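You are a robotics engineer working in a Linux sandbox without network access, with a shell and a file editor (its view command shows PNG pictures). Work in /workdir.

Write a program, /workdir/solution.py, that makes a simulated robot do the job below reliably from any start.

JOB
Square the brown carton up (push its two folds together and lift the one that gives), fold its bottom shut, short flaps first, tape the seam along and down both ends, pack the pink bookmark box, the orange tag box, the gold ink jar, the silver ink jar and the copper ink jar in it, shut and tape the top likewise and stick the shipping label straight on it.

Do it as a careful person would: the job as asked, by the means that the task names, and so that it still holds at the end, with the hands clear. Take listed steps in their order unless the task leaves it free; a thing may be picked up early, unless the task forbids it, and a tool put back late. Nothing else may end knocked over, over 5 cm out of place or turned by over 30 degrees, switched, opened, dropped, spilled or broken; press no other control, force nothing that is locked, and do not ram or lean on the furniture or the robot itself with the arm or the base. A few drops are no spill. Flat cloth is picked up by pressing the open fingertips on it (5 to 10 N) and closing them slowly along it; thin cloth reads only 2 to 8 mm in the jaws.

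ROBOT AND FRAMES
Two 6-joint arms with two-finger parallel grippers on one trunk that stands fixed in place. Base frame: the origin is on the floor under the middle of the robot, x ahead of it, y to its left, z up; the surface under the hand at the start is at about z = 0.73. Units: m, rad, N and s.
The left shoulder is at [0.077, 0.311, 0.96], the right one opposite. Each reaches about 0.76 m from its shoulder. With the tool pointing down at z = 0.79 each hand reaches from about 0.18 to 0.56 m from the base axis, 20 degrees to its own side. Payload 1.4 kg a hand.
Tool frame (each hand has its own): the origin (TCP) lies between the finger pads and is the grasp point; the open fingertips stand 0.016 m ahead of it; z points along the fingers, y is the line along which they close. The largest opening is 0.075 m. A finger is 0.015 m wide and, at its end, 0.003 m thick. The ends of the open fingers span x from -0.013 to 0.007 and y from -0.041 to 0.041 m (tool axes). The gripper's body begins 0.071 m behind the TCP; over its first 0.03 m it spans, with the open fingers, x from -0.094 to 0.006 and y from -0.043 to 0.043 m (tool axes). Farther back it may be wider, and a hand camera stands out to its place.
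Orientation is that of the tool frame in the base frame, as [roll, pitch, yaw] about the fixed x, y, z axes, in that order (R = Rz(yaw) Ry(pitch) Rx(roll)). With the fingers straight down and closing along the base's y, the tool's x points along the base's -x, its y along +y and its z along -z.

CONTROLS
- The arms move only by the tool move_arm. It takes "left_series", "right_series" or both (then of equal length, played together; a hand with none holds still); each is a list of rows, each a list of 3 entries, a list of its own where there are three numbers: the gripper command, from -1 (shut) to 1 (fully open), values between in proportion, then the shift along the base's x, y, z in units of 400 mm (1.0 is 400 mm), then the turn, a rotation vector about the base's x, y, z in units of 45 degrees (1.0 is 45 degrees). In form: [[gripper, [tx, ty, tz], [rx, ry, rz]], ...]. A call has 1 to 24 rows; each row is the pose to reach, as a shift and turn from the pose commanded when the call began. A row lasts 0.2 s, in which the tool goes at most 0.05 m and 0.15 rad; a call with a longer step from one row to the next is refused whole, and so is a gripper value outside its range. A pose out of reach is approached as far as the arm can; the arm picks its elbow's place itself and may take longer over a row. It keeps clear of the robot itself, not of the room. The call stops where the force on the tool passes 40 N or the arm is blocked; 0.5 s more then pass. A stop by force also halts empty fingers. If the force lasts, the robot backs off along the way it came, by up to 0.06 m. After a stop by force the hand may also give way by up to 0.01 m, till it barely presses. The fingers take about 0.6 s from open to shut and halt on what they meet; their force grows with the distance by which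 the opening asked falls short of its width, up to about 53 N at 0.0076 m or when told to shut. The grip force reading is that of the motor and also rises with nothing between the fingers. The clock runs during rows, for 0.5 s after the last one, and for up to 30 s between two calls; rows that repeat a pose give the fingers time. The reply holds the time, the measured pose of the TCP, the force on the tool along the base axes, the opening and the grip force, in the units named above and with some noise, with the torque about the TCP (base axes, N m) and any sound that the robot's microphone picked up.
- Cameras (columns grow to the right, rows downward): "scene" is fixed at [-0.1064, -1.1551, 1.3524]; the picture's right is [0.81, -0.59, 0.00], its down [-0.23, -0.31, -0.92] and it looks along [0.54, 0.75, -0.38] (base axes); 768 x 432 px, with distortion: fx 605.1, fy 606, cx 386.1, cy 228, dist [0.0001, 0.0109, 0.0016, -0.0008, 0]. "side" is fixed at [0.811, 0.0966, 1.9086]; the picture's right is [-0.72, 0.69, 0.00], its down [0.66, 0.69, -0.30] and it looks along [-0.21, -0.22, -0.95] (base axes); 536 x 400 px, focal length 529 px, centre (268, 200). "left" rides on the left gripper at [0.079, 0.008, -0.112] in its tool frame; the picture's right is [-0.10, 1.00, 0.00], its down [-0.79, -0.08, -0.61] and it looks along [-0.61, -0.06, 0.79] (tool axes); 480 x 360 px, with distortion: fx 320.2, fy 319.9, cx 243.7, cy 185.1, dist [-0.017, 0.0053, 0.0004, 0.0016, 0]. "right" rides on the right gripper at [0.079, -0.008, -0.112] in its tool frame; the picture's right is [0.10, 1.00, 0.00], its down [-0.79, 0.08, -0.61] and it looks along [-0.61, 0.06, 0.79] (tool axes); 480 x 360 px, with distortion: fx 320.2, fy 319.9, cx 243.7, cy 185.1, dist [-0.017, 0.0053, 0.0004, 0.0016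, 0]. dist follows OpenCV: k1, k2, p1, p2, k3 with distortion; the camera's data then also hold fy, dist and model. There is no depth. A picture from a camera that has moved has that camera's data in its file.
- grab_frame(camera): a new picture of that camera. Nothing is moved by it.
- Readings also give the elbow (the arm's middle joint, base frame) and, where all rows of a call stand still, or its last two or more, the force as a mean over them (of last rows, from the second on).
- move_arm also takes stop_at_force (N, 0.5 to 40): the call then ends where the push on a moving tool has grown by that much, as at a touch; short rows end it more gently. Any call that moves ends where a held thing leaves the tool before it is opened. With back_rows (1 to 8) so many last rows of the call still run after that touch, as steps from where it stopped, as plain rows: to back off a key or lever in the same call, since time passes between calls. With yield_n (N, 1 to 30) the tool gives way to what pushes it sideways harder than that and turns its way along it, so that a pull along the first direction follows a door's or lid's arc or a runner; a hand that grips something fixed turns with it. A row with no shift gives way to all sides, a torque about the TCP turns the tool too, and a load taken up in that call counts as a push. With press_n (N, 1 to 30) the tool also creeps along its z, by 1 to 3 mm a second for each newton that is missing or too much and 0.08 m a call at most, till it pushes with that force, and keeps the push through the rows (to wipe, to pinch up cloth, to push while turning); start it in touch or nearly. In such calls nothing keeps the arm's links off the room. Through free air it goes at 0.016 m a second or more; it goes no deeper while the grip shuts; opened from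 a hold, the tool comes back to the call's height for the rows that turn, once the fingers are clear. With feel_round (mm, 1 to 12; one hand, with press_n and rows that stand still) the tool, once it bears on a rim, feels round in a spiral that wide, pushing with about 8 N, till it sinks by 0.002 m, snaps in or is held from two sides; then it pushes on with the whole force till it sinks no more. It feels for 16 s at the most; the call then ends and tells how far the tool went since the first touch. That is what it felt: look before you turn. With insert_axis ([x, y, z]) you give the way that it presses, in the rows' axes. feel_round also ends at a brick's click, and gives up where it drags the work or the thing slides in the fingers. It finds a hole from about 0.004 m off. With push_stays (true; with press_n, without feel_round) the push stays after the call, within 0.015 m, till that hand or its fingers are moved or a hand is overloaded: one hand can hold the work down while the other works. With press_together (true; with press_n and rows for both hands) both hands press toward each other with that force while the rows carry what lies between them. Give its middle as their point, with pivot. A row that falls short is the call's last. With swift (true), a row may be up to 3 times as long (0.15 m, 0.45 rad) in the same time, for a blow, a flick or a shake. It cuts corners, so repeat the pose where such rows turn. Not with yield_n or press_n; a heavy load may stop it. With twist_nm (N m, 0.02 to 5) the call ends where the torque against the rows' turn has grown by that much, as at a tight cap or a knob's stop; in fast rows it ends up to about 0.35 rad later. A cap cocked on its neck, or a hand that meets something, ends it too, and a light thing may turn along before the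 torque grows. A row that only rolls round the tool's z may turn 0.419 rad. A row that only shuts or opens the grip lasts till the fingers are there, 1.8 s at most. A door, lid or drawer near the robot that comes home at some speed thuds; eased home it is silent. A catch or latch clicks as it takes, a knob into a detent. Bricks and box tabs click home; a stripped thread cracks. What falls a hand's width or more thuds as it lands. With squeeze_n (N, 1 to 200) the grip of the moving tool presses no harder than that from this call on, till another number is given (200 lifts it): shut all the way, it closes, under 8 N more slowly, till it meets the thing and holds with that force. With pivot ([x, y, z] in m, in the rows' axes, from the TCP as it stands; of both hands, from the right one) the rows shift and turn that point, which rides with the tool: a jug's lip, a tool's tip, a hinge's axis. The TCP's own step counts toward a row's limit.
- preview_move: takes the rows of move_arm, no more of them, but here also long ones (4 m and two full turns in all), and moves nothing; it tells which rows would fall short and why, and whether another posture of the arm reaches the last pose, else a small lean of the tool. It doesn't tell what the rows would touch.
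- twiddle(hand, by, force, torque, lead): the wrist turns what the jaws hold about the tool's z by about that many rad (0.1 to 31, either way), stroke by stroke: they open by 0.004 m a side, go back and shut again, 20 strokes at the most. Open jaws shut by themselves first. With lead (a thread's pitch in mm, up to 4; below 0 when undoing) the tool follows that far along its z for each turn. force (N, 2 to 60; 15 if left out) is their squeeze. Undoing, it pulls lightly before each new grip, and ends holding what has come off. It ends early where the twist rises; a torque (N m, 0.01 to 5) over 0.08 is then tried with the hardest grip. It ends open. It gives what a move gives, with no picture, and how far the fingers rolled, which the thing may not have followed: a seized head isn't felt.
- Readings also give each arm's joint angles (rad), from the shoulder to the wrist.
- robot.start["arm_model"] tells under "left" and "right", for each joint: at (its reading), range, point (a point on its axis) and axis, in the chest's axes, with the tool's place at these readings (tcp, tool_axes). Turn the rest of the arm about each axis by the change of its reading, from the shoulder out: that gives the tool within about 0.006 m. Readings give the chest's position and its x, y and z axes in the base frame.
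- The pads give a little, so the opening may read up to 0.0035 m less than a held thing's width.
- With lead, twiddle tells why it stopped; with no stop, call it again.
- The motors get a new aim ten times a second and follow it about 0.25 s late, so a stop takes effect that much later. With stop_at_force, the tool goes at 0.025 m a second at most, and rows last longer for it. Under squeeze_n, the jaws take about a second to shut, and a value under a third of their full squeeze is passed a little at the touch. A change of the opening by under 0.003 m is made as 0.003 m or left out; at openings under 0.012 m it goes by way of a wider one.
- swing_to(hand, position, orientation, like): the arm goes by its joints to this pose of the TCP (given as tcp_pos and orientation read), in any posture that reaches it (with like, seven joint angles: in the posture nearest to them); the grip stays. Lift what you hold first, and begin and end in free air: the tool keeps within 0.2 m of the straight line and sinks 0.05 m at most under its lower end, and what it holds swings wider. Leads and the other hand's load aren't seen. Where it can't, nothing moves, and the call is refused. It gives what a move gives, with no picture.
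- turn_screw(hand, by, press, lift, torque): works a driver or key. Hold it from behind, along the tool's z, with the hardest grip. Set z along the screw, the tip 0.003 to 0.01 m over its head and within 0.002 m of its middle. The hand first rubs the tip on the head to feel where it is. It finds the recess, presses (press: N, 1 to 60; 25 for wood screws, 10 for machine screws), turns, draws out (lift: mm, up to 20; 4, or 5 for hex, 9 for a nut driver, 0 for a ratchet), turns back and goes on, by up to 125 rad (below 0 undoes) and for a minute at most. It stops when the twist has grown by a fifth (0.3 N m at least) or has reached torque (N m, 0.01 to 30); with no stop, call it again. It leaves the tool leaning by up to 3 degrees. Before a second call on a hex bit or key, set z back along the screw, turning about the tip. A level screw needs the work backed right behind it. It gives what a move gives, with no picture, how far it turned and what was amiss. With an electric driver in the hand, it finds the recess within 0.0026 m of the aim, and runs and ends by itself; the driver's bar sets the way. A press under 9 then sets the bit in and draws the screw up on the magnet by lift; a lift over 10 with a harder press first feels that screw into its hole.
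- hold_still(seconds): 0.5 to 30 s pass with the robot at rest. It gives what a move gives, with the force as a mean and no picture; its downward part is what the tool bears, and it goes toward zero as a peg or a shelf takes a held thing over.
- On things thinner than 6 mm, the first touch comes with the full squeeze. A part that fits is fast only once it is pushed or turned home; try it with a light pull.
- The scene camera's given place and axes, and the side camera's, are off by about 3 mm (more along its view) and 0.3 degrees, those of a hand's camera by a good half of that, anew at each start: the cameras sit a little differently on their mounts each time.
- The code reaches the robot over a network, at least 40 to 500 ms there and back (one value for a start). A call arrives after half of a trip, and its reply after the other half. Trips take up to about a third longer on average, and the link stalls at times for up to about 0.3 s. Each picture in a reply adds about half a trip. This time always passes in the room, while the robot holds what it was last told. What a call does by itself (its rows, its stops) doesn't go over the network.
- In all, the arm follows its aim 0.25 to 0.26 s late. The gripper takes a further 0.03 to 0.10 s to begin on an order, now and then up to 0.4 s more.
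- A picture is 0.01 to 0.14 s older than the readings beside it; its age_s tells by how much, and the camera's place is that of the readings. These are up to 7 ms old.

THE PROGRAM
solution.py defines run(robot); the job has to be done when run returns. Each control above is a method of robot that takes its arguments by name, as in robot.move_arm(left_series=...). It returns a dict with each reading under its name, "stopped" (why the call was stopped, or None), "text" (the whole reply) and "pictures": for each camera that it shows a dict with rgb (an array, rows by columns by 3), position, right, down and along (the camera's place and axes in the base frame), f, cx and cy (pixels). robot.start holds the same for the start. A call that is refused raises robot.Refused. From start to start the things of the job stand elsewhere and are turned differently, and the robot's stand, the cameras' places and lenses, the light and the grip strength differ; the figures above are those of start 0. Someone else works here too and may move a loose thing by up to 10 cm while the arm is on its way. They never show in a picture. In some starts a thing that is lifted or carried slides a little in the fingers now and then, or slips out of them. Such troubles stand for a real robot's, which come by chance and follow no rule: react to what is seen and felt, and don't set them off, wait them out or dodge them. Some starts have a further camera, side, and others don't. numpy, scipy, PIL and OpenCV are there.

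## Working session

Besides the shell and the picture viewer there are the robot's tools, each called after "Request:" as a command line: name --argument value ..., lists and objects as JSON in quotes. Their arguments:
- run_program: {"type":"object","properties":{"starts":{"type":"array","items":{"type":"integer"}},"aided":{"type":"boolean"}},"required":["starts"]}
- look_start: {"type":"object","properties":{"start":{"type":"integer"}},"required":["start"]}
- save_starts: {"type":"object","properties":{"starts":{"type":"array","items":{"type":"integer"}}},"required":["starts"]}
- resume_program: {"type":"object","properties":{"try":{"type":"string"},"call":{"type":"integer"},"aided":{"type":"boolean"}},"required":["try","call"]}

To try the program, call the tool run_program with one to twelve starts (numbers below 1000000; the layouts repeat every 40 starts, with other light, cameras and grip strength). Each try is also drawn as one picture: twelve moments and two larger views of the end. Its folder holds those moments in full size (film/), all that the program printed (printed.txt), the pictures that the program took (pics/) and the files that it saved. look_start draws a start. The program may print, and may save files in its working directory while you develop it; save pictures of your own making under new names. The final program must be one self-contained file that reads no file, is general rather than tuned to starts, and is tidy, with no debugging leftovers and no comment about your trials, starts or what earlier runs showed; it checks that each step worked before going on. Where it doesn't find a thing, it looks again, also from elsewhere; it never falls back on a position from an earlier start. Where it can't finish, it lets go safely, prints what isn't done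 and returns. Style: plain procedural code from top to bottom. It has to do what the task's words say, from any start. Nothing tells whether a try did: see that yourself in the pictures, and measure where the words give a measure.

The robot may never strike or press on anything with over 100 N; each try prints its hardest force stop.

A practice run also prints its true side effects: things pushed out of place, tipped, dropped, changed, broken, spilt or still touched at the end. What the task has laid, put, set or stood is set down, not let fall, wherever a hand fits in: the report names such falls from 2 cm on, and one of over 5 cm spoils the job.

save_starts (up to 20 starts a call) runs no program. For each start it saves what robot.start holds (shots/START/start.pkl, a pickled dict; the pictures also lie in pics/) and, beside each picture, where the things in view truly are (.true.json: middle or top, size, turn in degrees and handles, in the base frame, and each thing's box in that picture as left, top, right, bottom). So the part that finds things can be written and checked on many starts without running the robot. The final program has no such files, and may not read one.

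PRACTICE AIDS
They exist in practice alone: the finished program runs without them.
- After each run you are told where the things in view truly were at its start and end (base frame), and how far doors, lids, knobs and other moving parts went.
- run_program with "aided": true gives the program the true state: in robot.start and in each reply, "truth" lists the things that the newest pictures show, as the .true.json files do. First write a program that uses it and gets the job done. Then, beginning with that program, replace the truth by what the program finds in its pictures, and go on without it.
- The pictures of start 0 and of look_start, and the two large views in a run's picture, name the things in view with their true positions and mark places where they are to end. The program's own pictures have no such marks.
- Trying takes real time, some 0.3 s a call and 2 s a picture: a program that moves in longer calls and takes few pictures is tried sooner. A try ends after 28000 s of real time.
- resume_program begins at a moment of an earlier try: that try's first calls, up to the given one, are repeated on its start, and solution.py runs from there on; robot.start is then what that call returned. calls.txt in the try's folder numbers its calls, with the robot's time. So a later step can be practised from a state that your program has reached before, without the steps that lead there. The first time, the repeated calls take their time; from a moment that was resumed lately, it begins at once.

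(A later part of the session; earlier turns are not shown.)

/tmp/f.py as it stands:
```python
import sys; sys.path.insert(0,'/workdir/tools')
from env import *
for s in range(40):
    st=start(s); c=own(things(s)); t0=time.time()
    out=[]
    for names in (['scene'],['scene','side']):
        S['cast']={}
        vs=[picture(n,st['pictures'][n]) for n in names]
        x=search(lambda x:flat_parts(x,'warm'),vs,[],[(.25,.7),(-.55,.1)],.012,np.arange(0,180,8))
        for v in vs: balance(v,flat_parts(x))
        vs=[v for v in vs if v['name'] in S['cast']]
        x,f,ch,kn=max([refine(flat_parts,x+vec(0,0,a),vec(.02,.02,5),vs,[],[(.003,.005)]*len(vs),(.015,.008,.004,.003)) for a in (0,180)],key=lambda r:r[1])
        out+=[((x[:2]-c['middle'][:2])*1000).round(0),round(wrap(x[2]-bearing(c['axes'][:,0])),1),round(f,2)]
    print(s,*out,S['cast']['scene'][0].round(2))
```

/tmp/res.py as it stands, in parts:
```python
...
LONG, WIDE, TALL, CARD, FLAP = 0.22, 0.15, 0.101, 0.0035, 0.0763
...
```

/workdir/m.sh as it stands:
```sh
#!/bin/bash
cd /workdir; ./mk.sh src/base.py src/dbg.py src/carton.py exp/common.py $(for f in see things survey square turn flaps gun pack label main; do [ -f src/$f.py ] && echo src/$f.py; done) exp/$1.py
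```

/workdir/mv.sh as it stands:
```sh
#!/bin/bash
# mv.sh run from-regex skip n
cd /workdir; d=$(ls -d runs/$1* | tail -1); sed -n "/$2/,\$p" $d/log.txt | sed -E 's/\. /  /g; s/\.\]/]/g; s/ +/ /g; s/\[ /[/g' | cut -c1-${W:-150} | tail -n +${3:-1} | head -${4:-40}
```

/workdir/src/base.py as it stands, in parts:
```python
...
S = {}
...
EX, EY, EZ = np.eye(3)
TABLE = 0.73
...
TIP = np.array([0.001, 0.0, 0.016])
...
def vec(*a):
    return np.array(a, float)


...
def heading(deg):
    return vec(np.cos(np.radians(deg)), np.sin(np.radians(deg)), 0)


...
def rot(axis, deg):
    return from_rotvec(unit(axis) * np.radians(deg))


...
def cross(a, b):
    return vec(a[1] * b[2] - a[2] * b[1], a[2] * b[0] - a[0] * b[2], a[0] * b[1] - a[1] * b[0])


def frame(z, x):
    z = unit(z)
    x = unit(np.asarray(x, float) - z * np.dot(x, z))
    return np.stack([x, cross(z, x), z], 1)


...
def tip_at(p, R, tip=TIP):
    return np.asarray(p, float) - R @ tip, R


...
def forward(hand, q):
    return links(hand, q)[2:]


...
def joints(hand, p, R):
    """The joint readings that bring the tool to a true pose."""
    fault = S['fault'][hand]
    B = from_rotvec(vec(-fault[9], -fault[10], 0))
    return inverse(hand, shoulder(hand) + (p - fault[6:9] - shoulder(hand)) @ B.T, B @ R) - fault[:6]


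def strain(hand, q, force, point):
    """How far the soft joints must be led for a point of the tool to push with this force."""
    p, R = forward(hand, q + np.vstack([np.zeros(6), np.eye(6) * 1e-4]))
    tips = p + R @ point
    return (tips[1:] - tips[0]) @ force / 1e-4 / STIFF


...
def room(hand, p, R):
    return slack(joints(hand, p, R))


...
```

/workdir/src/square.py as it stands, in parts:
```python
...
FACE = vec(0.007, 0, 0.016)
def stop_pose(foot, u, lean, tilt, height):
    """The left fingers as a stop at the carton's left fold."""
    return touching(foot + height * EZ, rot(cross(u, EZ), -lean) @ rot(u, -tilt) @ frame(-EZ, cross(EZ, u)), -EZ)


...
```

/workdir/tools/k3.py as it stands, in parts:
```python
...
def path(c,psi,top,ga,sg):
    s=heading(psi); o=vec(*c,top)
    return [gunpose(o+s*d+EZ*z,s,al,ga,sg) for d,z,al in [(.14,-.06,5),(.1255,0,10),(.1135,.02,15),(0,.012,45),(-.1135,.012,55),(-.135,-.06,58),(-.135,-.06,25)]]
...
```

```bash
cd /workdir && cat src/gun.py src/things.py
```

```text
# ---------------------------------------------------------------- the tape gun

ROLLER, ROLLER_RADIUS = vec(0.104, -0.051, 0), 0.012
GUN_BALLS = np.array([[0, 0, 0, 0.056], [0.104, -0.051, 0.013, 0.014], [0.104, -0.051, -0.013, 0.014], [0.08, -0.035, 0, 0.024]]
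                     + [[x, -0.025, 0, 0.018] for x in (-0.125, -0.15, -0.175)])


def lying_gun(x):
    """The gun's frame: the roll's middle, x along the handle to the nose, z along the roll's axis."""
    return placed(x, TABLE + 0.029)


def gun_hold(side, slant, spot=-0.08):
    """The tool's pose on the handle, in the gun's frame; its camera is toward the nose where side is 1."""
    R = rot(EY, -slant) @ frame(-EZ, side * EX)
    return tip_at(vec(spot, -0.025, -0.016), R)


def gun_at(roller, toward, lean):
    """The gun in use: its handle leans from upright by lean, toward the wall where the tape begins."""
    G = rot(cross(toward, EZ), lean) @ np.stack([-EZ, toward, cross(toward, EZ)], 1)
    return roller - G @ ROLLER, G


def beyond(outer, inner):
    """The frame in which inner is the pose that outer is in the base frame."""
    R = outer[1] @ inner[1].T
    return outer[0] - R @ inner[0], R


def grasp_gun(hold):
    """Takes the gun by its handle and lifts it a little."""
    open_to('right', 0.05)
    travel('right', shifted(within(lying_gun(S['at']['gun']), hold), 0.055 * EZ))
    settle('right', tries=1)
    must(recheck('gun', 'right'), 'the tape gun was moved')
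    start = within(lying_gun(S['at']['gun']), hold)
    go('right', shifted(start, 0.015 * EZ), step=0.02)
    go('right', start, step=0.005)
    settle('right', tries=1)
    must(0.015 < grip('right', 0, rows=5, squeeze_n=200) < 0.028, 'the fingers missed the tape gun')
    S['hold'], S['taken']['right'] = beyond((np.zeros(3), np.eye(3)), hold), ('gun', start)
    S['held']['right'] = np.c_[S['hold'][0] + GUN_BALLS[:, :3] @ S['hold'][1].T, GUN_BALLS[:, 3]]
    S['load']['right'] = np.r_[S['hold'][0] + S['hold'][1] @ vec(-0.01, -0.015, 0), 4.5]
    S['things'].pop('gun')
    must(go('right', shifted(start, 0.04 * EZ), step=0.015), 'the tape gun slipped from the fingers')


def drop_gun(x):
    """Lays the gun down at a place and turn."""
    end = beyond(lying_gun(x), S['hold'])
    travel('right', shifted(end, 0.04 * EZ))
    go('right', shifted(end, 0.012 * EZ), step=0.02)
    S['load']['right'] = np.zeros(4)
    go('right', end, step=0.004)
    grip('right', 0.05)
    let_off('right')
    go('right', shifted(end, 0.055 * EZ))
    note('gun', x)


def shift_gun(x):
    """Brings the gun to a place and turn, unless it lies about there."""
    for _ in range(3):
        if np.linalg.norm((S['at']['gun'] - x)[:2]) < 0.02 and abs(wrap(S['at']['gun'][2] - x[2])) < 8:
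            return
        holds = [(abs(slant - 22) / 30, gun_hold(side, slant)) for side in (-1, 1) for slant in (0, 12, 22, 32)]
        way, cost = easiest('right', [(extra, [shifted(within(lying_gun(at), hold), rise * EZ) + (hold,) for at in (S['at']['gun'], x) for rise in (0.005, 0.055)])
                                      for extra, hold in holds], obstacles('gun')[1:], 0.05)
        log('shift gun', 'cost %.1f' % cost, way[0][2][1][:, 0].round(2))
        grasp_gun(way[0][2])
        drop_gun(x)
        recheck('gun', 'right')
    raise Trouble('the tape gun does not come to lie where it should')


def gun_rest():
    """Where the gun lies between its uses, so that it can be taken the right way round for taping."""
    return vec(max(0.45, S['edge'] + 0.08), min(-0.56, bench()[0][1] - 0.31), 45)


def roller_to(place, lean, force, **kw):
    along = seam(S['carton'], 0)[1]
    if not go('right', beyond(gun_at(place, along, lean), S['hold']) + (force,), **kw):
        raise Trouble('the tape gun was stopped')
    return tip('right') - place


def roll_face(start, ahead, into, stations, edge=None):
    """Rolls along a face of the carton through stations of distance, lean and force, following the face where it is felt.
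    From the distance edge on it creeps till the roller sinks round the corner, and gives the start on the next face."""
    level = 0
    for gone, lean, force in stations:
        sunk = roller_to(start + gone * ahead + level * into, lean, force * into, step=0.012) @ into
        log('     off %.0f level %.0f sunk %.0f' % (1000 * gone, 1000 * level, 1000 * sunk), 'miss', (1000 * (tip('right') - start - gone * ahead - level * into) @ shaft(S['carton'])[0]).round(0), 'F', (S['last']['right_wrist_force'] @ shaft(S['carton'])[0]).round(0))
        if edge is None or gone < edge:
            must(sunk < 0.025, 'the tape gun has left the carton')
            level += np.sign(sunk) * np.clip(abs(sunk) - 0.003, 0, 0.008)
        elif sunk > 0.007:
            return start + ahead * ((tip('right') - start) @ ahead) + (level + ROLLER_RADIUS) * into
    if edge is not None:
        raise Trouble('the tape gun did not come round the carton\'s edge')
    return start + gone * ahead + level * into


def creep(start, lean, force):
    return [(start + 0.0045 * i, lean, force) for i in range(13)]


def tape(end):
    """One stroke: up the far wall, along the seam and down the near wall, where the tape is torn off."""
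    grasp_gun(gun_hold(1, 22))
    (middle, along), S['heard'] = seam(S['carton'], end), ''
    S['point']['right'] = S['hold'][0] + S['hold'][1] @ ROLLER
    start = middle + (LONG / 2 + CARD + ROLLER_RADIUS) * along - 0.055 * EZ
    travel('right', beyond(gun_at(start + 0.045 * along + 0.06 * EZ, along, 0), S['hold']))
    roller_to(start + 0.03 * along - 0.006 * EZ, -10, 0 * EZ, step=0.02)
    settle('right', tries=1)
    roller_to(start + 0.01 * along - 0.004 * EZ, -10, 0 * EZ, step=0.008, rest=0)
    start = roll_face(start, EZ, -along, [(0.004, -10, 5), (0.019, -10, 5), (0.034, -10, 5)] + creep(0.041, -8, 2.5), 0.04)
    start = roll_face(start, -along, -EZ, [(0, -3, 5), (0.004, 0, 8), (0.03, 8, 8), (0.07, 10, 8), (0.113, 12, 8)])
    lift_off('left', 0.03 * EZ - 0.01 * along)
    stroke = [beyond(gun_at(middle - s * along + z * EZ, along, lean), S['hold']) for s, z, lean in ((0, 0.012, 12), (0.06, 0.012, 32), (0.12, 0.012, 50), (0.13, -0.06, 54))]
    bear('left', [middle + s * along + 0.058 * cross(EZ, along) for s in (-0.085, -0.06, -0.03)], 11, [joints('right', *pose) for pose in stroke])
    mark('steady')
    start = roll_face(start, -along, -EZ, [(0.03, 23, 8), (0.06, 35, 8), (0.085, 45, 7)] + creep(0.094, 47, 4), 0.096)
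    start = roll_face(start, -EZ, along, [(0.009, 50, 6), (0.015, 53, 6), (0.025, 54, 6), (0.037, 54, 6), (0.05, 54, 6)])
    roller_to(start - 0.004 * along, 54, 0 * EZ, rest=0)
    roller_to(start - 0.05 * along + 0.015 * EZ, 54, 0 * EZ, step=0.008)
    go('right', shifted(goal('right'), 0.09 * EZ))
    lift_off('left')
    S['point']['right'] = TIP
    log('heard', S['heard'].replace('None', ''))
    park('left')
    drop_gun(gun_rest())


def tape_shows(view, at, across):
    """Whether a strip as wide as the tape stands out by its hue near a place on the carton; None where the view does not show that place."""
    points = at + np.arange(-24, 25)[:, None] * 0.002 * across
    hue = np.where(in_sight(view, points, []), sample(view['hues'], pixels(view, points[None])[0])[0].sum(1), np.nan)
    rises = np.array([[np.mean(hue[m + side * np.arange(5, 10)] - hue[m + side * np.arange(14, 19)]) for side in (-1, 1)] for m in range(18, 31)])
    return np.abs(rises).min(1).max() > 0.18 if np.isfinite(rises).all() else None


def check_tape(end):
    """Looks at both ends of the carton, each with the nearer hand."""
    (middle, along), views = seam(S['carton'], end), []
    across = cross(EZ, along)
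    for hand, out in (('right', along), ('left', -along)):
        S['grip'][hand] = -1
        aim_camera(hand, middle + LONG / 2 * out - 0.02 * EZ, -out - 0.8 * EZ, 0.27)
        views.append(picture(hand))
        park(hand)
        wall = [tape_shows(views[-1], middle + (LONG / 2 + CARD) * out - depth * EZ, across) for depth in (0.018, 0.032)]
        log('  tape wall', hand, wall)
        must(False not in wall, 'the tape does not run down both ends')
    top = [tape_shows(view, middle + s * along, across) for view in views for s in np.linspace(-0.09, 0.09, 7)]
    log('  tape top', top)
    must(top.count(True) >= top.count(False), 'the tape does not cover the seam')


def seal(end):
    """Folds the end that is up shut and tapes it."""
    flaps = range(4 * end, 4 * end + 4)
    if S['carton']['flaps'][flaps].max() < 25:
        shift_gun(gun_rest())
        stand(end)
    else:
        see_carton(flaps, 'right')
    fold_flaps(end)
    mark('shut')
    tape(end)
    see_carton(free='right')
    check_tape(end)


# ---------------------------------------------------------------- how the things look

TITLES = {'flat': 'flat carton', 'tray': 'tray', 'gun': 'tape gun', 'label': 'shipping label', 'pink': 'pink bookmark box', 'orange': 'orange tag box',
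          'gold': 'gold ink jar', 'silver': 'silver ink jar', 'copper': 'copper ink jar'}
# For each thing the step and the turns with which it is sought, and the share of its outline that must be found.
SEARCH = {'flat': (0.012, np.arange(0, 180, 8), 0.55), 'tray': (0.012, np.arange(0, 180, 8), 0.3), 'gun': (0.01, np.arange(0, 360, 8), 0.4),
          'label': (0.01, np.arange(-60, 61, 10), 0.45), 'pink': (0.008, np.arange(0, 180, 8), 0.45), 'orange': (0.008, np.arange(0, 180, 10), 0.45),
          'gold': (0.005, [0], 0.35), 'silver': (0.005, [0], 0.3), 'copper': (0.005, [0], 0.35)}


def part(at, middle, half, colour, form=CUBE):
    return box(at[0] + at[1] @ middle, at[1], half), colour, form


def placed(x, z):
    return vec(x[0], x[1], z), rot(EZ, x[2])


def flat_carton(x):
    u = heading(x[2])
    return carton(vec(x[0], x[1], TABLE + 0.0061), np.stack([u, EZ, cross(u, EZ)], 1), 2, np.zeros(8))


def carton_parts(c):
    return [(plate, 'tan', CUBE) for plate in plates(c)]


def flat_parts(x, colour='card'):
    """The upper face of the flat carton."""
    every, thin = plates(flat_carton(x)), 0.0015
    return [(box(every[k][0] + thin * EZ - trim * every[k][1][:, 1], every[k][1], every[k][2] - vec(0, trim, thin)), colour, CUBE)
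            for k, trim in ((1, 0), (2, 0), (5, 0.0004), (6, 0.0009), (9, 0.0004), (10, 0.0009))]


def thing_parts(name, x, rise=0.0):
    """The parts by which a loose thing is known, at a place and turn x."""
    at = placed(x, TABLE + rise)
    if name == 'flat':
        return flat_parts(x)
    if name == 'gun':
        return [part(at, vec(-0.0023, 0.006, 0.03), (0.0536, 0.0536, 0.024), 'tape', DRUM), part(at, vec(-0.0023, 0.006, 0.054), (0.0355, 0.0355, 0.001), 'red', DRUM),
                part(at, vec(-0.1257, -0.0225, 0.0295), (0.0635, 0.01, 0.015), 'red')]
    if name == 'label':
        return [part(at, vec(0, 0, 0.0745), (0.051, 0.0387, 0.0002), 'white'), part(at, vec(0.036, 0, 0.037), (0.0535, 0.0586, 0.0366), 'silver')]
    if name == 'tray':
        return [part(at, vec(0, 0, 0.005), (0.125, 0.1, 0.005), 'green')]
    if name in JARS:
        return [part(at, vec(0, 0, 0.036), (0.0187, 0.0187, 0.008), name, DRUM)]
    return [part(at, vec(0, 0, 0.003 + SIZES[name][2] / 2), SIZES[name] / 2, name)]


def known(*but):
    """The boxes of the things that may hide others."""
    return [b for name, boxes in S['things'].items() if name not in but + ('tray', 'beyond') for b in boxes]


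def slops(views):
    return [(0.0015, 0.005) if view['name'] in HANDS else (0.002, 0.003) for view in views]


def doubt(information, yaw, lever):
    """How far a fitted thing may be off, from what is known of its place and, at this index, its turn."""
    spread = np.sqrt(np.diag(np.linalg.inv(information)))
    return max(spread[0], spread[1], lever * np.radians(spread[yaw]))


def fit_thing(name, x, views, rise=0.0):
    """Fits a thing near x in the two views that show that place best. Gives its place and turn, and how sure that is: from 1 on it can be grasped by it."""
    points = corners([p[0] for p in thing_parts(name, x, rise)])

    def worth(view):
        sight = points.mean(0) - view['pose'][0]
        return in_sight(view, (points + points.mean(0)) / 2, []).mean() * view['K'][0, 0] * sight[2] ** 2 / np.linalg.norm(sight) ** 3

    views = sorted(views, key=worth)[::-1][:2]
    views = [view for view in views if worth(view) >= 0.5 * worth(views[0])]
    step, _, need = SEARCH[name]
    x, found, _, information = refine(lambda x: thing_parts(name, x, rise), x, vec(0.02, 0.02, 0.01 if name in JARS else 10), views, known(name), slops(views),
                                      (1.2 * step, 0.006, 0.004, 0.003), 0.004 if name in JARS else 0.007)
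    off = doubt(information, 2, 0.18 if name == 'gun' else 0.1)
    log('  fit', name, x, 'found %.2f doubt %.1f' % (found, 1000 * off), [(v['name'], int(worth(v))) for v in views], error(name, x))
    return x, found / need if off < 0.004 and views[0]['name'] in HANDS and worth(views[0]) > 250 else min(found / need, 0.99) * min(1, 0.004 / off)


def locate(name, views, middle, extent):
    step, yaws, _ = SEARCH[name]
    peaks = search(lambda x: thing_parts(name, x)[:1 if name == 'label' else None], views, [] if name == 'tray' else known(name), middle, extent, step, yaws, 3)
    fits = [fit_thing(name, x, views) for x in peaks]
    return max(zip(fits, (1.25, 1.05, 1)), key=lambda f: f[0][1] * f[1])[0]


def note(name, x, rise=0.0):
    """Keeps a thing's place and turn, and the room that it takes."""
    S['at'][name] = x
    if name == 'gun':
        p, G = lying_gun(x)
        S['things'][name] = [box(p, G, [0.05, 0.05, 0.027]), box(p + G @ vec(0.085, -0.04, 0), G, [0.032, 0.024, 0.027]),
                             box(p + G @ vec(-0.125, -0.025, 0), G, [0.065, 0.011, 0.015])]
    elif name == 'label':
        S['things'][name] = [part(placed(x, TABLE), vec(0.033, 0, 0.0375), (0.059, 0.06, 0.0375), None)[0]]
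    elif name == 'tray':
        S['things'][name] = [thing_parts(name, x)[0][0]]
    else:
        foot = TABLE + rise + (0.004 if gaps(vec(x[0], x[1], TABLE), S['things']['tray']) <= 0 else 0)
        S['things'][name] = [box(*placed(x, foot + SIZES[name][2] / 2), SIZES[name] / 2)]


def look_down(target, lean=0.0, hand=None):
    """A view from above a place, by the camera of the nearer hand."""
    hand = hand or ('left' if target[1] > -0.08 else 'right')
    if np.linalg.norm((tip(OTHER[hand]) - target)[:2]) < 0.25:
        park(OTHER[hand])
    S['grip'][hand] = -1
    aim_camera(hand, vec(target[0], target[1], TABLE + 0.02), lean * EY - EZ, 0.34)
    return picture(hand)


def seek(name, views):
    """Finds a loose thing on the table. Till the views show it well, more are taken: from above its likeliest place, and all over the table."""
    S['things'].pop(name, None)
    spots = sorted([vec(x, y, 0) for x in (0.38, 0.58) for y in (-0.55, -0.2, 0.15)], key=lambda p: np.linalg.norm((p - S['at'].get(name, 0 * p))[:2]))
    for k in range(9):
        x, sureness = locate(name, views, vec(0.5, -0.18), (0.32, 0.62))
        if sureness >= 1:
            return note(name, x)
        views.append(look_down(spots[k // 2] if k % 2 else corners([p[0] for p in thing_parts(name, x)]).mean(0), 0.25 * (0, 1, -1)[k // 2 % 3]))
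    raise Trouble('the %s is not to be found' % TITLES[name])


def recheck(name, hand):
    """Looks at a thing again from the hand that hovers over it. Gives the rigid motion by which it is off, or None if that is more than a little."""
    old, views = S['at'][name], [picture(hand)]
    x, sureness = fit_thing(name, old, views)
    if sureness < 1.2:
        x, sureness = max((x, sureness), locate(name, views, old, (0.12, 0.12)), key=lambda f: f[1])
    if sureness >= 1:
        note(name, x)
    else:
        seek(name, views + [picture(camera) for camera in S['fixed']])
    x = S['at'][name]
    turn = rot(EZ, 0 if name in JARS else wrap(x[2] - old[2], 180 if name in SIZES else 360))
    if sureness >= 1 and np.linalg.norm((x - old)[:2]) < 0.012 and turn[0, 0] > 0.99:
        return vec(x[0], x[1], 0) - turn @ vec(old[0], old[1], 0), turn


def level(c):
    """The carton resting on the table, with the axis that is most nearly upright quite so."""
    up = c['axes'][:, np.abs(c['axes'][2]).argmax()]
    return on_table(moved(c, from_rotvec(cross(up, EZ) * np.sign(up[2]))))


def altered(c, x):
    """The carton shifted, turned, sheared and with its flaps bent by the numbers x."""
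    return dict(moved(c, from_rotvec(np.radians(x[3:6])), by=x[:3]), opened=c['opened'] + x[6], flaps=c['flaps'] + x[7:])


def flap_angle(c, k, views):
    """The angle at which the views show the edges of flap k best."""
    angles, others = np.arange(-20, 125, 4), known('carton')
    scores = -((angles - c['flaps'][k]) / 30) ** 2
    for i, angle in enumerate(angles):
        for view in views:
            line = contour(view, carton_parts(bent(c, [k], angle)), others, 0.007)
            if len(line['points']) > 3:
                miss, sure, pixel = edges(view, line, 0.003)
                scores[i] += (np.minimum(sure, 0.5) * np.exp(-0.5 * (miss / (pixel + 0.001)) ** 2) - 0.2).sum()
    return angles[scores.argmax()]


def fit_carton(c, views, wide=False):
    """The carton as the views show it near where it is thought to be, and the share of its outline that they show there."""
    c = level(c)
    if wide:
        x = search(lambda x: carton_parts(moved(c, rot(EZ, x[2]))), views, [], c['middle'], (0.13, 0.13), 0.012, np.arange(-42, 43, 7))[0]
        c = moved(c, rot(EZ, x[2]), by=vec(*(x[:2] - c['middle'][:2]), 0))
    spread = np.r_[0.015, 0.015, 0.001, 0.3, 0.3, 5, 0.3 if c['flaps'].max() > 80 else 4, np.where(c['flaps'] > 80, 0.01, 3)]
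    x, found, _, information = refine(lambda x: carton_parts(altered(c, x)), np.zeros(15), spread, views, known('carton'), slops(views), (0.018, 0.012, 0.007, 0.004, 0.003))
    return level(altered(c, x)), found * min(1, 0.005 / doubt(information, 5, 0.09))


def carton_in_sight(hand):
    """The share of the carton's corners that a free hand's camera has before it."""
    place, axes = within(pose(hand), camera_mount(hand))
    x, y, z = ((corners(plates(S['carton'])) - place) @ axes).T
    return 0 if S['push'][hand].any() or len(S['held'][hand]) else np.mean((z > 0.06) & (np.abs(x) < 0.7 * z) & (y > -0.52 * z) & (y < 0.3 * z))


def see_carton(loose=(), free=None):
    """Looks where the carton is, and at what angles its loose flaps stand. Gives how far it is from where it was thought to be.
    Where the views leave a doubt it looks again with every camera, and then from elsewhere with a free hand."""
    before, hand = S['carton'], max(HANDS, key=carton_in_sight)
    names = ['scene'] + [hand] * int(carton_in_sight(hand) > 0.25)
    views = [picture(name) for name in names]
    for effort in range(4 if free else 2):
        c, found = fit_carton(before, views)
        if found < 0.72:
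            c, found = max([(c, found + 0.03)] + [fit_carton(guess, views, True) for guess in [before] + S['maybe']], key=lambda fit: fit[1])
        for k in loose:
            c = bent(c, [k], flap_angle(c, k, views))
        if len(loose):
            c, found = fit_carton(c, views)
        c = judge(c, found, effort, views)
        if found > 0.6 - 0.04 * effort:
            note_carton(c)
            S['maybe'] = []
            return np.linalg.norm(folds(c) - folds(before), axis=1).max()
        if effort == 0:
            views += [picture(name) for name in S['fixed'] if name not in names]
        elif free:
            aim_camera(free, c['middle'], unit(c['middle'] - shoulder(free)) * (effort - 1) - EZ, 0.42)
            views.append(picture(free))
    raise Trouble('the carton is not as it should be')
```

```bash
cd /workdir && cat tools/dry.py && cat /tmp/ld.py /tmp/sq.py 2>/dev/null; python3 -c "
import pickle
L=pickle.load(open('v/layouts.pkl','rb'))
print(type(L)); k=list(L)[0] if isinstance(L,dict) else 0; print(k, L[k])
"
```

```text
"""dry.py layouts...: plays solution.py with an ideal arm and ideal eyes to find errors and reach problems"""
import sys, os, pickle, copy, io, re, time, numpy as np, contextlib
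from scipy.spatial.transform import Rotation as Ro
sys.path.insert(0, '/workdir/tools')
os.makedirs('/tmp/dry%d'%os.getpid(), exist_ok=True); os.chdir('/tmp/dry%d'%os.getpid())
from lay import things
LAY=pickle.load(open('/workdir/v/layouts.pkl','rb'))
class Robot:
    class Refused(Exception): pass
    def __init__(s, n):
        s.start = pickle.load(open('/workdir/shots/%d/start.pkl' % n, 'rb')); s.n = 0
        s.now = copy.deepcopy({k: v for k, v in s.start.items() if k != 'pictures'})
    def reply(s):
        s.n += 1
        return dict(s.now, stopped=None, text='', pictures={})
    def move_arm(s, **k):
        s.now=dict(s.now)
        for h in ('left', 'right'):
            rows = k.get(h + '_series')
            if not rows: continue
            assert 1 <= len(rows) <= 24
            p,R=G['forward'](h,G['S']['want'][h]); s.now[h+'_tcp_pos']=list(p); s.now[h+'_orientation']=list(Ro.from_matrix(R).as_euler('xyz'))
            s.now[h + '_gripper_width'] = max(s.w, (rows[-1][0] + 1) * .0375); n = len(rows)
        s.now['t'] += .2 * n + .5
        return s.reply()
    def hold_still(s, seconds): return s.reply()
    def grab_frame(s, camera): return dict(s.reply(), pictures={camera: s.start['pictures']['scene']})
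def one(n, show):
    global G
    G={}; exec(compile(open(os.environ.get('SOL','/workdir/solution.py')).read(),'solution.py','exec'),G); S=G['S']; r=Robot(n); r.w=.003; L=LAY[n]; lines=[]
    G['log']=lambda *a: lines.append(' '.join(map(str,a))); G['trace']=G['mark']=G['dump']=lambda *a: None
    def survey():
        for h in G['HANDS']: G['park'](h)
        G['note_carton'](G['flat_carton'](L['flat']))
        for k in ('tray','gun','label','pink','orange','gold','silver','copper'): G['note'](k,L[k])
        S['edge'],S['home']=L['edge'],L['gun']; S['own']=S['carton']
        G['fence']()
    G['STEPS'][0]=('survey',survey,())
    G['picture']=lambda name: None
    G['see_flat']=lambda views: S['carton']['opened']<5
    def see(loose=(),free=None):
        if not S['taken']: r.w=.003
        G['note_carton'](G['level'](S['carton'])); return 0
    G['see_carton']=see; G['tape_shows']=lambda *a: True; G['find_label']=G['label_berth']
    def recheck(name,hand): r.w=.0218 if name=='gun' else G['SIZES'][name][1]-.001; return np.zeros(3),np.eye(3)
    G['recheck']=recheck; G['seek']=lambda name,views: G['note'](name,S['at'][name]); G['fit_thing']=lambda name,x,views,rise=0:(x,2)
    lo=G['let_off']
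    def let_off(h): lo(h); r.w=.003
    G['let_off']=let_off
    rt=G['roller_to']
    def roller_to(place,lean,force,**kw):
        d=rt(place,lean,force,**kw); f=np.linalg.norm(force)
        if min(abs(f-2.5),abs(f-4))<.01:
            S['creep']=S.get('creep',0)+1
            if S['creep']%6==0: return d+.008*force/f
        return d
    G['roller_to']=roller_to; G['TRIES']=1
    for k,v in PATCH.items(): exec(v,G)
    out=io.StringIO(); t0=time.time()
    with contextlib.redirect_stdout(out): G['run'](r)
    costs=[]
    for l in lines:
        m=re.match(r'(.*?) ?cost ([-0-9. inf]*[0-9f])',l)
        if m: costs.append((m.group(1).split(' ')[0][:2]+''.join(m.group(1).split(' ')[1:2])[:2],max(float(x) for x in m.group(2).split())))
        m=re.match(r'travel (.)\w+ (-[0-9.]+)',l)
        if m and float(m.group(2))<-.004: costs.append(('TR'+m.group(1),-1000*float(m.group(2))))
    print('%2d'%n,'%dc %ds %.0fs'%(r.n,r.now['t'],time.time()-t0),' '.join('%s:%.0f'%c for c in costs if c[1]>LIM),out.getvalue().split('Not done')[0].replace('The carton is packed, taped and labelled.','').replace('\n',' '),flush=True)
    if show: open('/tmp/drylog.txt','w').write('\n'.join(lines))
LIM=float(os.environ.get('LIM',4)); PATCH={'a':os.environ['PATCH']} if 'PATCH' in os.environ else {}
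if __name__=='__main__':
    ns=[int(a) for a in sys.argv[1:]]
    for n in ns: one(n,len(ns)==1)
import sys; sys.path.insert(0,'/workdir/tools')
from env import *
np.set_printoptions(precision=2,suppress=True,linewidth=200,legacy='1.25')
for run in sys.argv[1:]:
    print(run); k=0
    for r in recs('/workdir/runs/'+run):
        if r[0]=='move' and len(r[4])==2 and max(np.linalg.norm(r[3]['push'][h]) for h in HANDS)>17 and k<4:
            S.update(r[3]); S['last']=r[2]; k+=1
            o=''
            for h in HANDS:
                a=forward(h,S['aim'][h]); p=read_pose(h)
                o+='  %s lead %3.0f mm %3.0f deg F %s want %s'%(h[0],1000*np.linalg.norm(a[0]-p[0]),np.degrees(np.linalg.norm(rotvec(a[1]@p[1].T))),np.round(r[2][h+'_wrist_force']),S['push'][h].round(0))
            print(r[1],o,(r[2]['stopped'] or '')[:200 if k==1 else 30])
import sys; sys.path.insert(0,'/workdir/tools')
from env import *
exec(open('/workdir/src/square.py').read())
np.set_printoptions(precision=2,suppress=True,linewidth=200,legacy='1.25')
S['things']={}
def lead(hand,pose,force,point):
    q=joints(hand,*pose); return np.linalg.norm(forward(hand,q+strain(hand,q,force,point))[0]-forward(hand,q)[0])
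for x in (0.36,0.40,0.44,0.47):
  for y in (-0.14,-0.19,-0.24,-0.30):
    o=''
    for yaw in (65,75,85,95,105):
        u=heading(yaw); foot=vec(x,y,TABLE)+0.185*u
        L=[(lead('left',stop_pose(foot,u,l,t,0),-26*u-8*EZ,TIP),l,t) for l in (20,30,40) for t in (5,15,25,35) if room('left',*stop_pose(foot,u,l,t,0))>0.2]
        R=[(lead('right',lifter_pose(foot,u,10,14,t),26*u,FACE),t) for t in range(-40,41,10) if min(room('right',*lifter_pose(foot,u,a,14,t)) for a in (0,75))>0.15]
        R2=[r for r in R if abs(r[1])<=10]
        o+=' | %3d: L%3.0f R%3.0f/%3.0f(%3d)'%(yaw,1000*min(L)[0] if L else 0,1000*min(R2)[0] if R2 else 0,1000*min(R)[0] if R else 0,min(R)[1] if R else 0)
    print('%.2f %.2f'%(x,y),o)
u=heading(78); foot=vec(.382,-.158,TABLE)+0.185*u
for t in (-20,0,20):
  for a in (0,75): print(t,a,np.degrees(joints('right',*lifter_pose(foot,u,a,14,t))).round(0))
<class 'dict'>
0 {'flat': array([ 0.50221128, -0.22703827, 89.10475714]), 'label': array([0.65 , 0.035, 5.   ]), 'pink': array([  0.391,   0.108, -94.   ]), 'orange': array([  0.476,   0.102, -94.   ]), 'gold': array([  0.558,   0.16 , -94.   ]), 'silver': array([  0.554,   0.096, -94.   ]), 'copper': array([ 5.49e-01,  3.20e-02, -9.40e+01]), 'tray': array([ 0.47101218,  0.10234878, -4.        ]), 'gun': array([ 0.52941822, -0.5832361 , 17.6513784 ]), 'edge': np.float64(0.29200000000000015)}
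```

```bash
cd /workdir && ./m.sh full && cat tools/env.py && cat > /tmp/sq2.py <<'E'
import sys; sys.path.insert(0,'/workdir/tools')
from env import *
import pickle
exec(open('/workdir/src/square.py').read())
np.set_printoptions(precision=2,suppress=True,linewidth=200,legacy='1.25')
LAY=pickle.load(open('/workdir/v/layouts.pkl','rb'))
S['things']={}
def lead(hand,pose,force,point):
    q=joints(hand,*pose); return np.linalg.norm(forward(hand,q+strain(hand,q,force,point))[0]-forward(hand,q)[0])
def lp(foot,u,opened,lean,tilt,twist):
    a = np.radians(opened)
    fold = foot - LONG * u + WIDE * (np.sin(a) * EZ - np.cos(a) * u) - min(opened / 15, 1) * (0.002 * EZ + 0.003 * u)
    return tip_at(fold + 0.001 * EZ, rot(cross(u, EZ), -lean) @ frame(-EZ, rot(EZ,twist)@u) @ rot(EX, tilt), FACE)
for n,L in sorted(LAY.items()):
    x=L['flat']; u=heading(x[2]); foot=vec(x[0],x[1],TABLE)+0.185*u
    Ls=[(lead('left',stop_pose(foot,u,l,t,0),-26*u-8*EZ,TIP),l,t) for l in (20,30,40) for t in (5,15,25,35) if room('left',*stop_pose(foot,u,l,t,0))>0.2]
    o=''
    for tw in (0,15,30):
        R=[(lead('right',lp(foot,u,10,14,t,tw),26*u,FACE),t) for t in range(-40,41,10) if min(room('right',*lp(foot,u,a,14,t,tw)) for a in (0,75))>0.15]
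        o+='  tw%d: %3.0f(%3d)'%(tw,1000*min(R)[0] if R else 0,min(R)[1] if R else 0)
    print('%2d edge %.2f flat %.3f %.3f %3.0f tray %.2f %.2f gun %.2f %.2f %4.0f | L %3.0f'%(n,L['edge'],*x,*L['tray'][:2],*L['gun'],1000*min(Ls)[0] if Ls else 0),o)
E
python3 /tmp/sq2.py
```

```text
exec(open('/workdir/tools/t.py').read())
for f in ('carton', 'see', 'things', 'survey', 'turn', 'flaps', 'gun', 'pack', 'label'):
    try: exec(open('/workdir/src/%s.py' % f).read())
    except FileNotFoundError: pass
exec(open('/workdir/exp/common.py').read())
log = print
S['fault']={h:np.zeros(11) for h in HANDS}; S['grip']={h:-1 for h in HANDS}; S['held']={h:np.zeros((0,4)) for h in HANDS}; S['things']={}
def scene(dx, dy):
    S['things'] = {}; things37()
    for k in S['things']: S['things'][k] = [(m + vec(dx, dy if k != 'board' else dy, 0), a, h) for m, a, h in S['things'][k]]
def truth():
    t = S['last'].get('truth') or []
    t = t['things'] if isinstance(t, dict) else t
    return {x['name']: x for x in t}
from lay import things
import time
def start(s):
    st=pickle.load(open('/workdir/shots/%d/start.pkl'%s,'rb'))
    class R: pass
    R.start=st; S.clear(); begin(R); return st
def draw(view, parts, others=(), reach=0.004, rgb=None, scale=1):
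    L=view['look']; g=L[...,0]+(L[...,2]/2-L[...,1]/3)/3; im=np.dstack([g-L[...,2]/2,g,g+L[...,1]/3])-10
    im=(255*(np.clip(im,0,255)/255)**.8).astype(np.uint8); im[view['free']==0]//=2
    im=cv2.resize(im,None,fx=scale,fy=scale,interpolation=cv2.INTER_CUBIC)
    if len(parts):
        line=contour(view,parts,others,0.007)
        if len(line['points'])>3:
            miss,sure,pixel=edges(view,line,reach)
            for uv,s,m,p,b in zip(pixels(view,line['points'])[0],sure,miss,pixel,line['backed']):
                cv2.circle(im,tuple(((uv+.5)*scale*16-8).astype(int).tolist()),20,((0,255,0) if not b else (255,255,0)) if s>.25 and abs(m)<2*p+.001 else ((0,0,255) if not b else (255,0,255)),-1,16,4)
    return im
def mosaic(ims,cols=3,w=480,f='/workdir/v/a.png'):
    ims=[cv2.resize(i,(w,int(i.shape[0]*w/i.shape[1])),interpolation=cv2.INTER_AREA) for i in ims]; h=max(i.shape[0] for i in ims)
    ims=[np.pad(i,((0,h-i.shape[0]),(0,0),(0,0))) for i in ims]; ims+=[ims[0]*0]*(-len(ims)%cols)
    cv2.imwrite(f,np.vstack([np.hstack(ims[i:i+cols]) for i in range(0,len(ims),cols)]))
def quiet(*a): pass
def own(t):
    global log
    S.pop('own',None); keep=S.get('last'); S['last']={'truth':list(t.values())}; l=log; log=quiet; c=truth_carton(t); log=l; S['last']=keep; return c
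 0 edge 0.29 flat 0.502 -0.227  89 tray 0.47 0.10 gun 0.53 -0.58   18 | L 108   tw0: 151(  0)  tw15: 150(  0)  tw30: 150(  0)
 1 edge 0.30 flat 0.517 -0.264 118 tray 0.47 0.11 gun 0.54 -0.58    3 | L 137   tw0: 188(-10)  tw15: 180(-40)  tw30:   0(  0)
 2 edge 0.30 flat 0.502 -0.169 106 tray 0.47 0.15 gun 0.53 -0.52   16 | L 100   tw0: 165(  0)  tw15: 163(  0)  tw30: 166(-10)
 3 edge 0.19 flat 0.400 -0.250  85 tray 0.37 0.11 gun 0.43 -0.57   12 | L  95   tw0: 130( 10)  tw15: 128( 10)  tw30: 125( 10)
 4 edge 0.24 flat 0.410 -0.230  90 tray 0.41 0.10 gun 0.52 -0.54    9 | L  92   tw0: 135( 10)  tw15: 132( 10)  tw30: 129( 10)
 5 edge 0.29 flat 0.434 -0.223  99 tray 0.47 0.11 gun 0.57 -0.53   -1 | L 102   tw0: 148( 10)  tw15: 145( 10)  tw30: 142( 10)
 6 edge 0.24 flat 0.428 -0.256 121 tray 0.41 0.06 gun 0.52 -0.60   -1 | L 158   tw0: 169( 10)  tw15: 165( 10)  tw30: 147( 20)
 7 edge 0.24 flat 0.449 -0.224  78 tray 0.41 0.10 gun 0.52 -0.54   10 | L 112   tw0: 127(  0)  tw15: 127(  0)  tw30: 127(  0)
 8 edge 0.29 flat 0.466 -0.164 116 tray 0.46 0.15 gun 0.56 -0.52   14 | L 129   tw0: 169(  0)  tw15: 166(  0)  tw30: 164(  0)
 9 edge 0.29 flat 0.494 -0.220  92 tray 0.47 0.14 gun 0.58 -0.54   -9 | L 101   tw0: 152(  0)  tw15: 151(  0)  tw30: 150(  0)
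10 edge 0.24 flat 0.417 -0.244  96 tray 0.42 0.11 gun 0.51 -0.57    0 | L 100   tw0: 145( 10)  tw15: 142( 10)  tw30: 138( 10)
11 edge 0.19 flat 0.340 -0.318 102 tray 0.37 0.04 gun 0.46 -0.61    9 | L 136   tw0: 154( 20)  tw15: 148( 20)  tw30: 127( 30)
12 edge 0.34 flat 0.515 -0.135 103 tray 0.51 0.18 gun 0.60 -0.42   -2 | L  92   tw0: 163(  0)  tw15: 164(-10)  tw30: 163(-40)
13 edge 0.24 flat 0.378 -0.260  84 tray 0.41 0.07 gun 0.52 -0.61   22 | L  94   tw0: 130( 10)  tw15: 127( 10)  tw30: 123( 10)
14 edge 0.29 flat 0.470 -0.149  90 tray 0.47 0.20 gun 0.57 -0.42    9 | L  92   tw0: 138(-10)  tw15: 137(-10)  tw30: 137(-10)
15 edge 0.19 flat 0.324 -0.224  76 tray 0.36 0.09 gun 0.47 -0.56    0 | L  86   tw0: 107( 20)  tw15: 104( 20)  tw30: 102( 20)
16 edge 0.34 flat 0.496 -0.183 103 tray 0.52 0.15 gun 0.62 -0.48   22 | L  98   tw0: 162(  0)  tw15: 160(  0)  tw30: 159(  0)
17 edge 0.19 flat 0.338 -0.320  81 tray 0.36 0.01 gun 0.46 -0.61   24 | L  99   tw0: 135( 20)  tw15: 129( 20)  tw30: 122( 20)
18 edge 0.24 flat 0.385 -0.274  76 tray 0.42 0.05 gun 0.51 -0.58   -1 | L 106   tw0: 123( 10)  tw15: 120( 10)  tw30: 117( 10)
19 edge 0.29 flat 0.460 -0.180  90 tray 0.46 0.15 gun 0.57 -0.49    9 | L  93   tw0: 137(  0)  tw15: 137(  0)  tw30: 137(  0)
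20 edge 0.24 flat 0.382 -0.158  78 tray 0.42 0.16 gun 0.51 -0.47    8 | L  90   tw0:   0(  0)  tw15: 107(-30)  tw30: 107(-20)
21 edge 0.29 flat 0.478 -0.263  89 tray 0.47 0.09 gun 0.57 -0.56    4 | L 106   tw0: 152(  0)  tw15: 150(  0)  tw30: 148(  0)
22 edge 0.24 flat 0.454 -0.208 101 tray 0.42 0.16 gun 0.52 -0.49   11 | L 101   tw0: 156(  0)  tw15: 153(  0)  tw30: 151(  0)
23 edge 0.19 flat 0.371 -0.258  89 tray 0.36 0.05 gun 0.44 -0.62   17 | L  96   tw0: 137( 10)  tw15: 132( 10)  tw30: 128( 10)
24 edge 0.35 flat 0.510 -0.231  97 tray 0.52 0.10 gun 0.58 -0.57    8 | L 102   tw0: 163(  0)  tw15: 161(  0)  tw30: 160(  0)
25 edge 0.29 flat 0.432 -0.213  80 tray 0.46 0.15 gun 0.56 -0.47   23 | L 104   tw0: 124( 10)  tw15: 123(  0)  tw30: 123(  0)
26 edge 0.24 flat 0.492 -0.086 -175 tray 0.42 0.20 gun 0.51 -0.46   -0 | L   0   tw0:   0(  0)  tw15:   0(  0)  tw30:   0(  0)
27 edge 0.29 flat 0.407 -0.209  90 tray 0.46 0.11 gun 0.56 -0.55    5 | L  89   tw0: 131( 10)  tw15: 128( 10)  tw30: 126( 10)
28 edge 0.19 flat 0.386 -0.323  94 tray 0.37 0.01 gun 0.48 -0.67   -3 | L 111   tw0: 157( 10)  tw15: 152( 10)  tw30: 136( 20)
29 edge 0.24 flat 0.359 -0.340  87 tray 0.42 -0.01 gun 0.48 -0.67    7 | L 105   tw0: 145( 20)  tw15: 139( 20)  tw30: 132( 20)
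30 edge 0.29 flat 0.534 -0.165 108 tray 0.47 0.15 gun 0.52 -0.53    0 | L 102   tw0: 177(-10)  tw15: 176(-10)  tw30: 173(-40)
31 edge 0.39 flat 0.528 -0.249  97 tray 0.56 0.10 gun 0.66 -0.56   -3 | L 106   tw0: 168(  0)  tw15: 170(-10)  tw30: 169(-40)
32 edge 0.19 flat 0.378 -0.279  74 tray 0.37 0.05 gun 0.43 -0.63   16 | L 108   tw0: 121( 10)  tw15: 118( 10)  tw30: 116( 10)
33 edge 0.24 flat 0.364 -0.118  80 tray 0.41 0.19 gun 0.52 -0.46   -3 | L  80   tw0:   0(  0)  tw15: 106(-30)  tw30: 102(-40)
34 edge 0.19 flat 0.446 -0.326 129 tray 0.36 0.01 gun 0.46 -0.68    5 | L 147   tw0: 177(-40)  tw15: 166(-40)  tw30: 183(-10)
35 edge 0.29 flat 0.426 -0.229  98 tray 0.47 0.09 gun 0.56 -0.56   18 | L 102   tw0: 147( 10)  tw15: 143( 10)  tw30: 140( 10)
36 edge 0.34 flat 0.510 -0.230  90 tray 0.52 0.10 gun 0.62 -0.54   10 | L 108   tw0: 154(  0)  tw15: 154(  0)  tw30: 153(  0)
37 edge 0.29 flat 0.460 -0.230  90 tray 0.46 0.10 gun 0.57 -0.54    9 | L  98   tw0: 145(  0)  tw15: 143(  0)  tw30: 142(  0)
38 edge 0.34 flat 0.510 -0.230  90 tray 0.52 0.10 gun 0.62 -0.54    9 | L 108   tw0: 154(  0)  tw15: 154(  0)  tw30: 153(  0)
39 edge 0.29 flat 0.460 -0.230  90 tray 0.46 0.10 gun 0.57 -0.54    9 | L  98   tw0: 145(  0)  tw15: 143(  0)  tw30: 142(  0)
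```

```bash
cd /workdir && python3 /tmp/ld.py 080_start43 080_start48 080_start52 080_start57 077_start77; ./mv.sh 080_start48 'STEP squar' 0 22
```

```text
080_start43
63   l lead 132 mm  26 deg F [ 3. 25.  8.] want [ -3. -26.  -8.]  r lead 114 mm  27 deg F [ -2. -21.   1.] want [ 3. 26.  0.] 
64   l lead 135 mm  26 deg F [-0. 28.  7.] want [ -3. -26.  -7.]  r lead 114 mm  26 deg F [ -2. -22.   2.] want [ 3. 26. -3.] 
65   l lead 114 mm  22 deg F [ 2. 22.  9.] want [ -2. -22.  -6.]  r lead  94 mm  22 deg F [ -2. -17.   3.] want [ 2. 22. -3.] 
66   l lead  94 mm  18 deg F [ 1. 18.  7.] want [ -2. -18.  -6.]  r lead  73 mm  17 deg F [ -1. -15.   3.] want [ 2. 18. -3.] 
080_start48
68   l lead 174 mm  35 deg F [0. 2. 1.] want [ 11. -23.  -8.]  r lead 164 mm  33 deg F [-0. -2.  0.] want [-11.  23.   0.] stopped in row 11 (left hand): the arm was blocked (hand on something outside); the commanded pose is now the measured one
69   l lead 172 mm  36 deg F [0. 3. 2.] want [ 11. -23.  -7.]  r lead 174 mm  37 deg F [-1. -2.  0.] want [-11.  23.  -3.] stopped in row 14 (left hand):
89   l lead 169 mm  34 deg F [-1.  2.  0.] want [ 11. -23.  -8.]  r lead 155 mm  32 deg F [-1. -2. -0.] want [-11.  23.   0.] stopped in row 12 (right hand)
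90   l lead 183 mm  38 deg F [0. 2. 2.] want [ 11. -23.  -7.]  r lead 170 mm  37 deg F [ 1. -2.  1.] want [-11.  23.  -3.] stopped in row 14 (left hand):
080_start52
67   l lead 135 mm  27 deg F [0. 2. 1.] want [  6. -25.  -8.]  r lead 160 mm  31 deg F [ 2. -3. -2.] want [-6. 25.  0.] stopped in row 11 (right hand): the arm was blocked (hand on something outside); the commanded pose is now the measured one
68   l lead 137 mm  30 deg F [1. 3. 1.] want [  6. -25.  -7.]  r lead 162 mm  33 deg F [ 1. -3.  0.] want [-6. 25. -3.] stopped in row 14 (left hand):
88   l lead 134 mm  27 deg F [0. 2. 2.] want [  5. -25.  -8.]  r lead 146 mm  29 deg F [-0. -3. -0.] want [-5. 25.  0.] stopped in row 12 (right hand)
89   l lead 140 mm  31 deg F [1. 2. 3.] want [  5. -25.  -7.]  r lead 149 mm  30 deg F [ 2. -2. -1.] want [-5. 25. -3.] stopped in row 14 (left hand):
080_start57
66   l lead 106 mm  21 deg F [ 0. 27. 10.] want [ -4. -26.  -8.]  r lead 132 mm  31 deg F [ -5. -23.   1.] want [ 4. 26.  0.] 
67   l lead 110 mm  21 deg F [ 3. 26.  8.] want [ -4. -26.  -7.]  r lead 132 mm  31 deg F [ -4. -21.   4.] want [ 4. 26. -3.] 
68   l lead  91 mm  18 deg F [ 2. 22.  7.] want [ -4. -22.  -6.]  r lead 111 mm  26 deg F [ -4. -19.   4.] want [ 4. 22. -3.] 
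69   l lead  73 mm  14 deg F [-1. 19.  8.] want [ -3. -18.  -6.]  r lead  88 mm  20 deg F [ -2. -15.   4.] want [ 3. 18. -3.] 
077_start77
STEP squaring the carton up 53 167.9
 flat [0.4641 -0.1636 116.1052] 0.97 ERR -1 0 -0
square 20 5 0 -10 cost 0.0 0.0 0.1
travel left 0.003 [0.059 0.032]
 #56 l [372 23 770] e [-2 2 -1] F [1 -1 1] w0.0/41 
travel right 0.003 [0.053 0.031]
 #57 r [548 -356 788] e [-6 -9 17] F [-0 1 1] w0.0/39 
 #58 r [561 -347 779] e [7 -0 8] F [-1 0 1] w0.0/39 
 flat [0.4638 -0.1647 116.0134] 0.95 ERR -2 -1 -0
 #60 l [374 22 736] e [-2 6 -4] F [-2 2 2] w0.0/42 
 #60 r [551 -339 743] e [-0 2 3] F [-0 -1 1] w0.0/39 
 #61 l [376 13 740] e [-1 -3 0] F [-2 3 1] w0.0/41 
 #61 r [553 -344 740] e [2 -2 -0] F [-5 -0 1] w0.0/39 
 #62 l [376 17 739] e [0 1 -0] F [-3 2 1] w0.0/41 
 #62 r [548 -341 739] e [-3 0 -1] F [-4 0 1] w0.0/39 
 #63 l [380 15 731] e [4 -1 4] F [-1 0 2] w0.0/41 
 #63 r [552 -342 732] e [1 -0 1] F [-1 1 1] w0.0/39 
 #64 l [379 18 726] e [3 2 -1] F [0 0 4] w0.0/41 
 #65 l [377 16 726] e [-5 12 -3] F [-3 5 5] w0.0/41 
 #65 r [546 -336 727] e [1 -7 -4] F [5 -1 1] w0.0/38 
 #66 l [386 0 730] e [4 -3 1] F [-6 7 2] w0.0/41 
 #66 r [543 -329 727] e [-2 -0 -4] F [6 -6 1] w0.0/38 
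```

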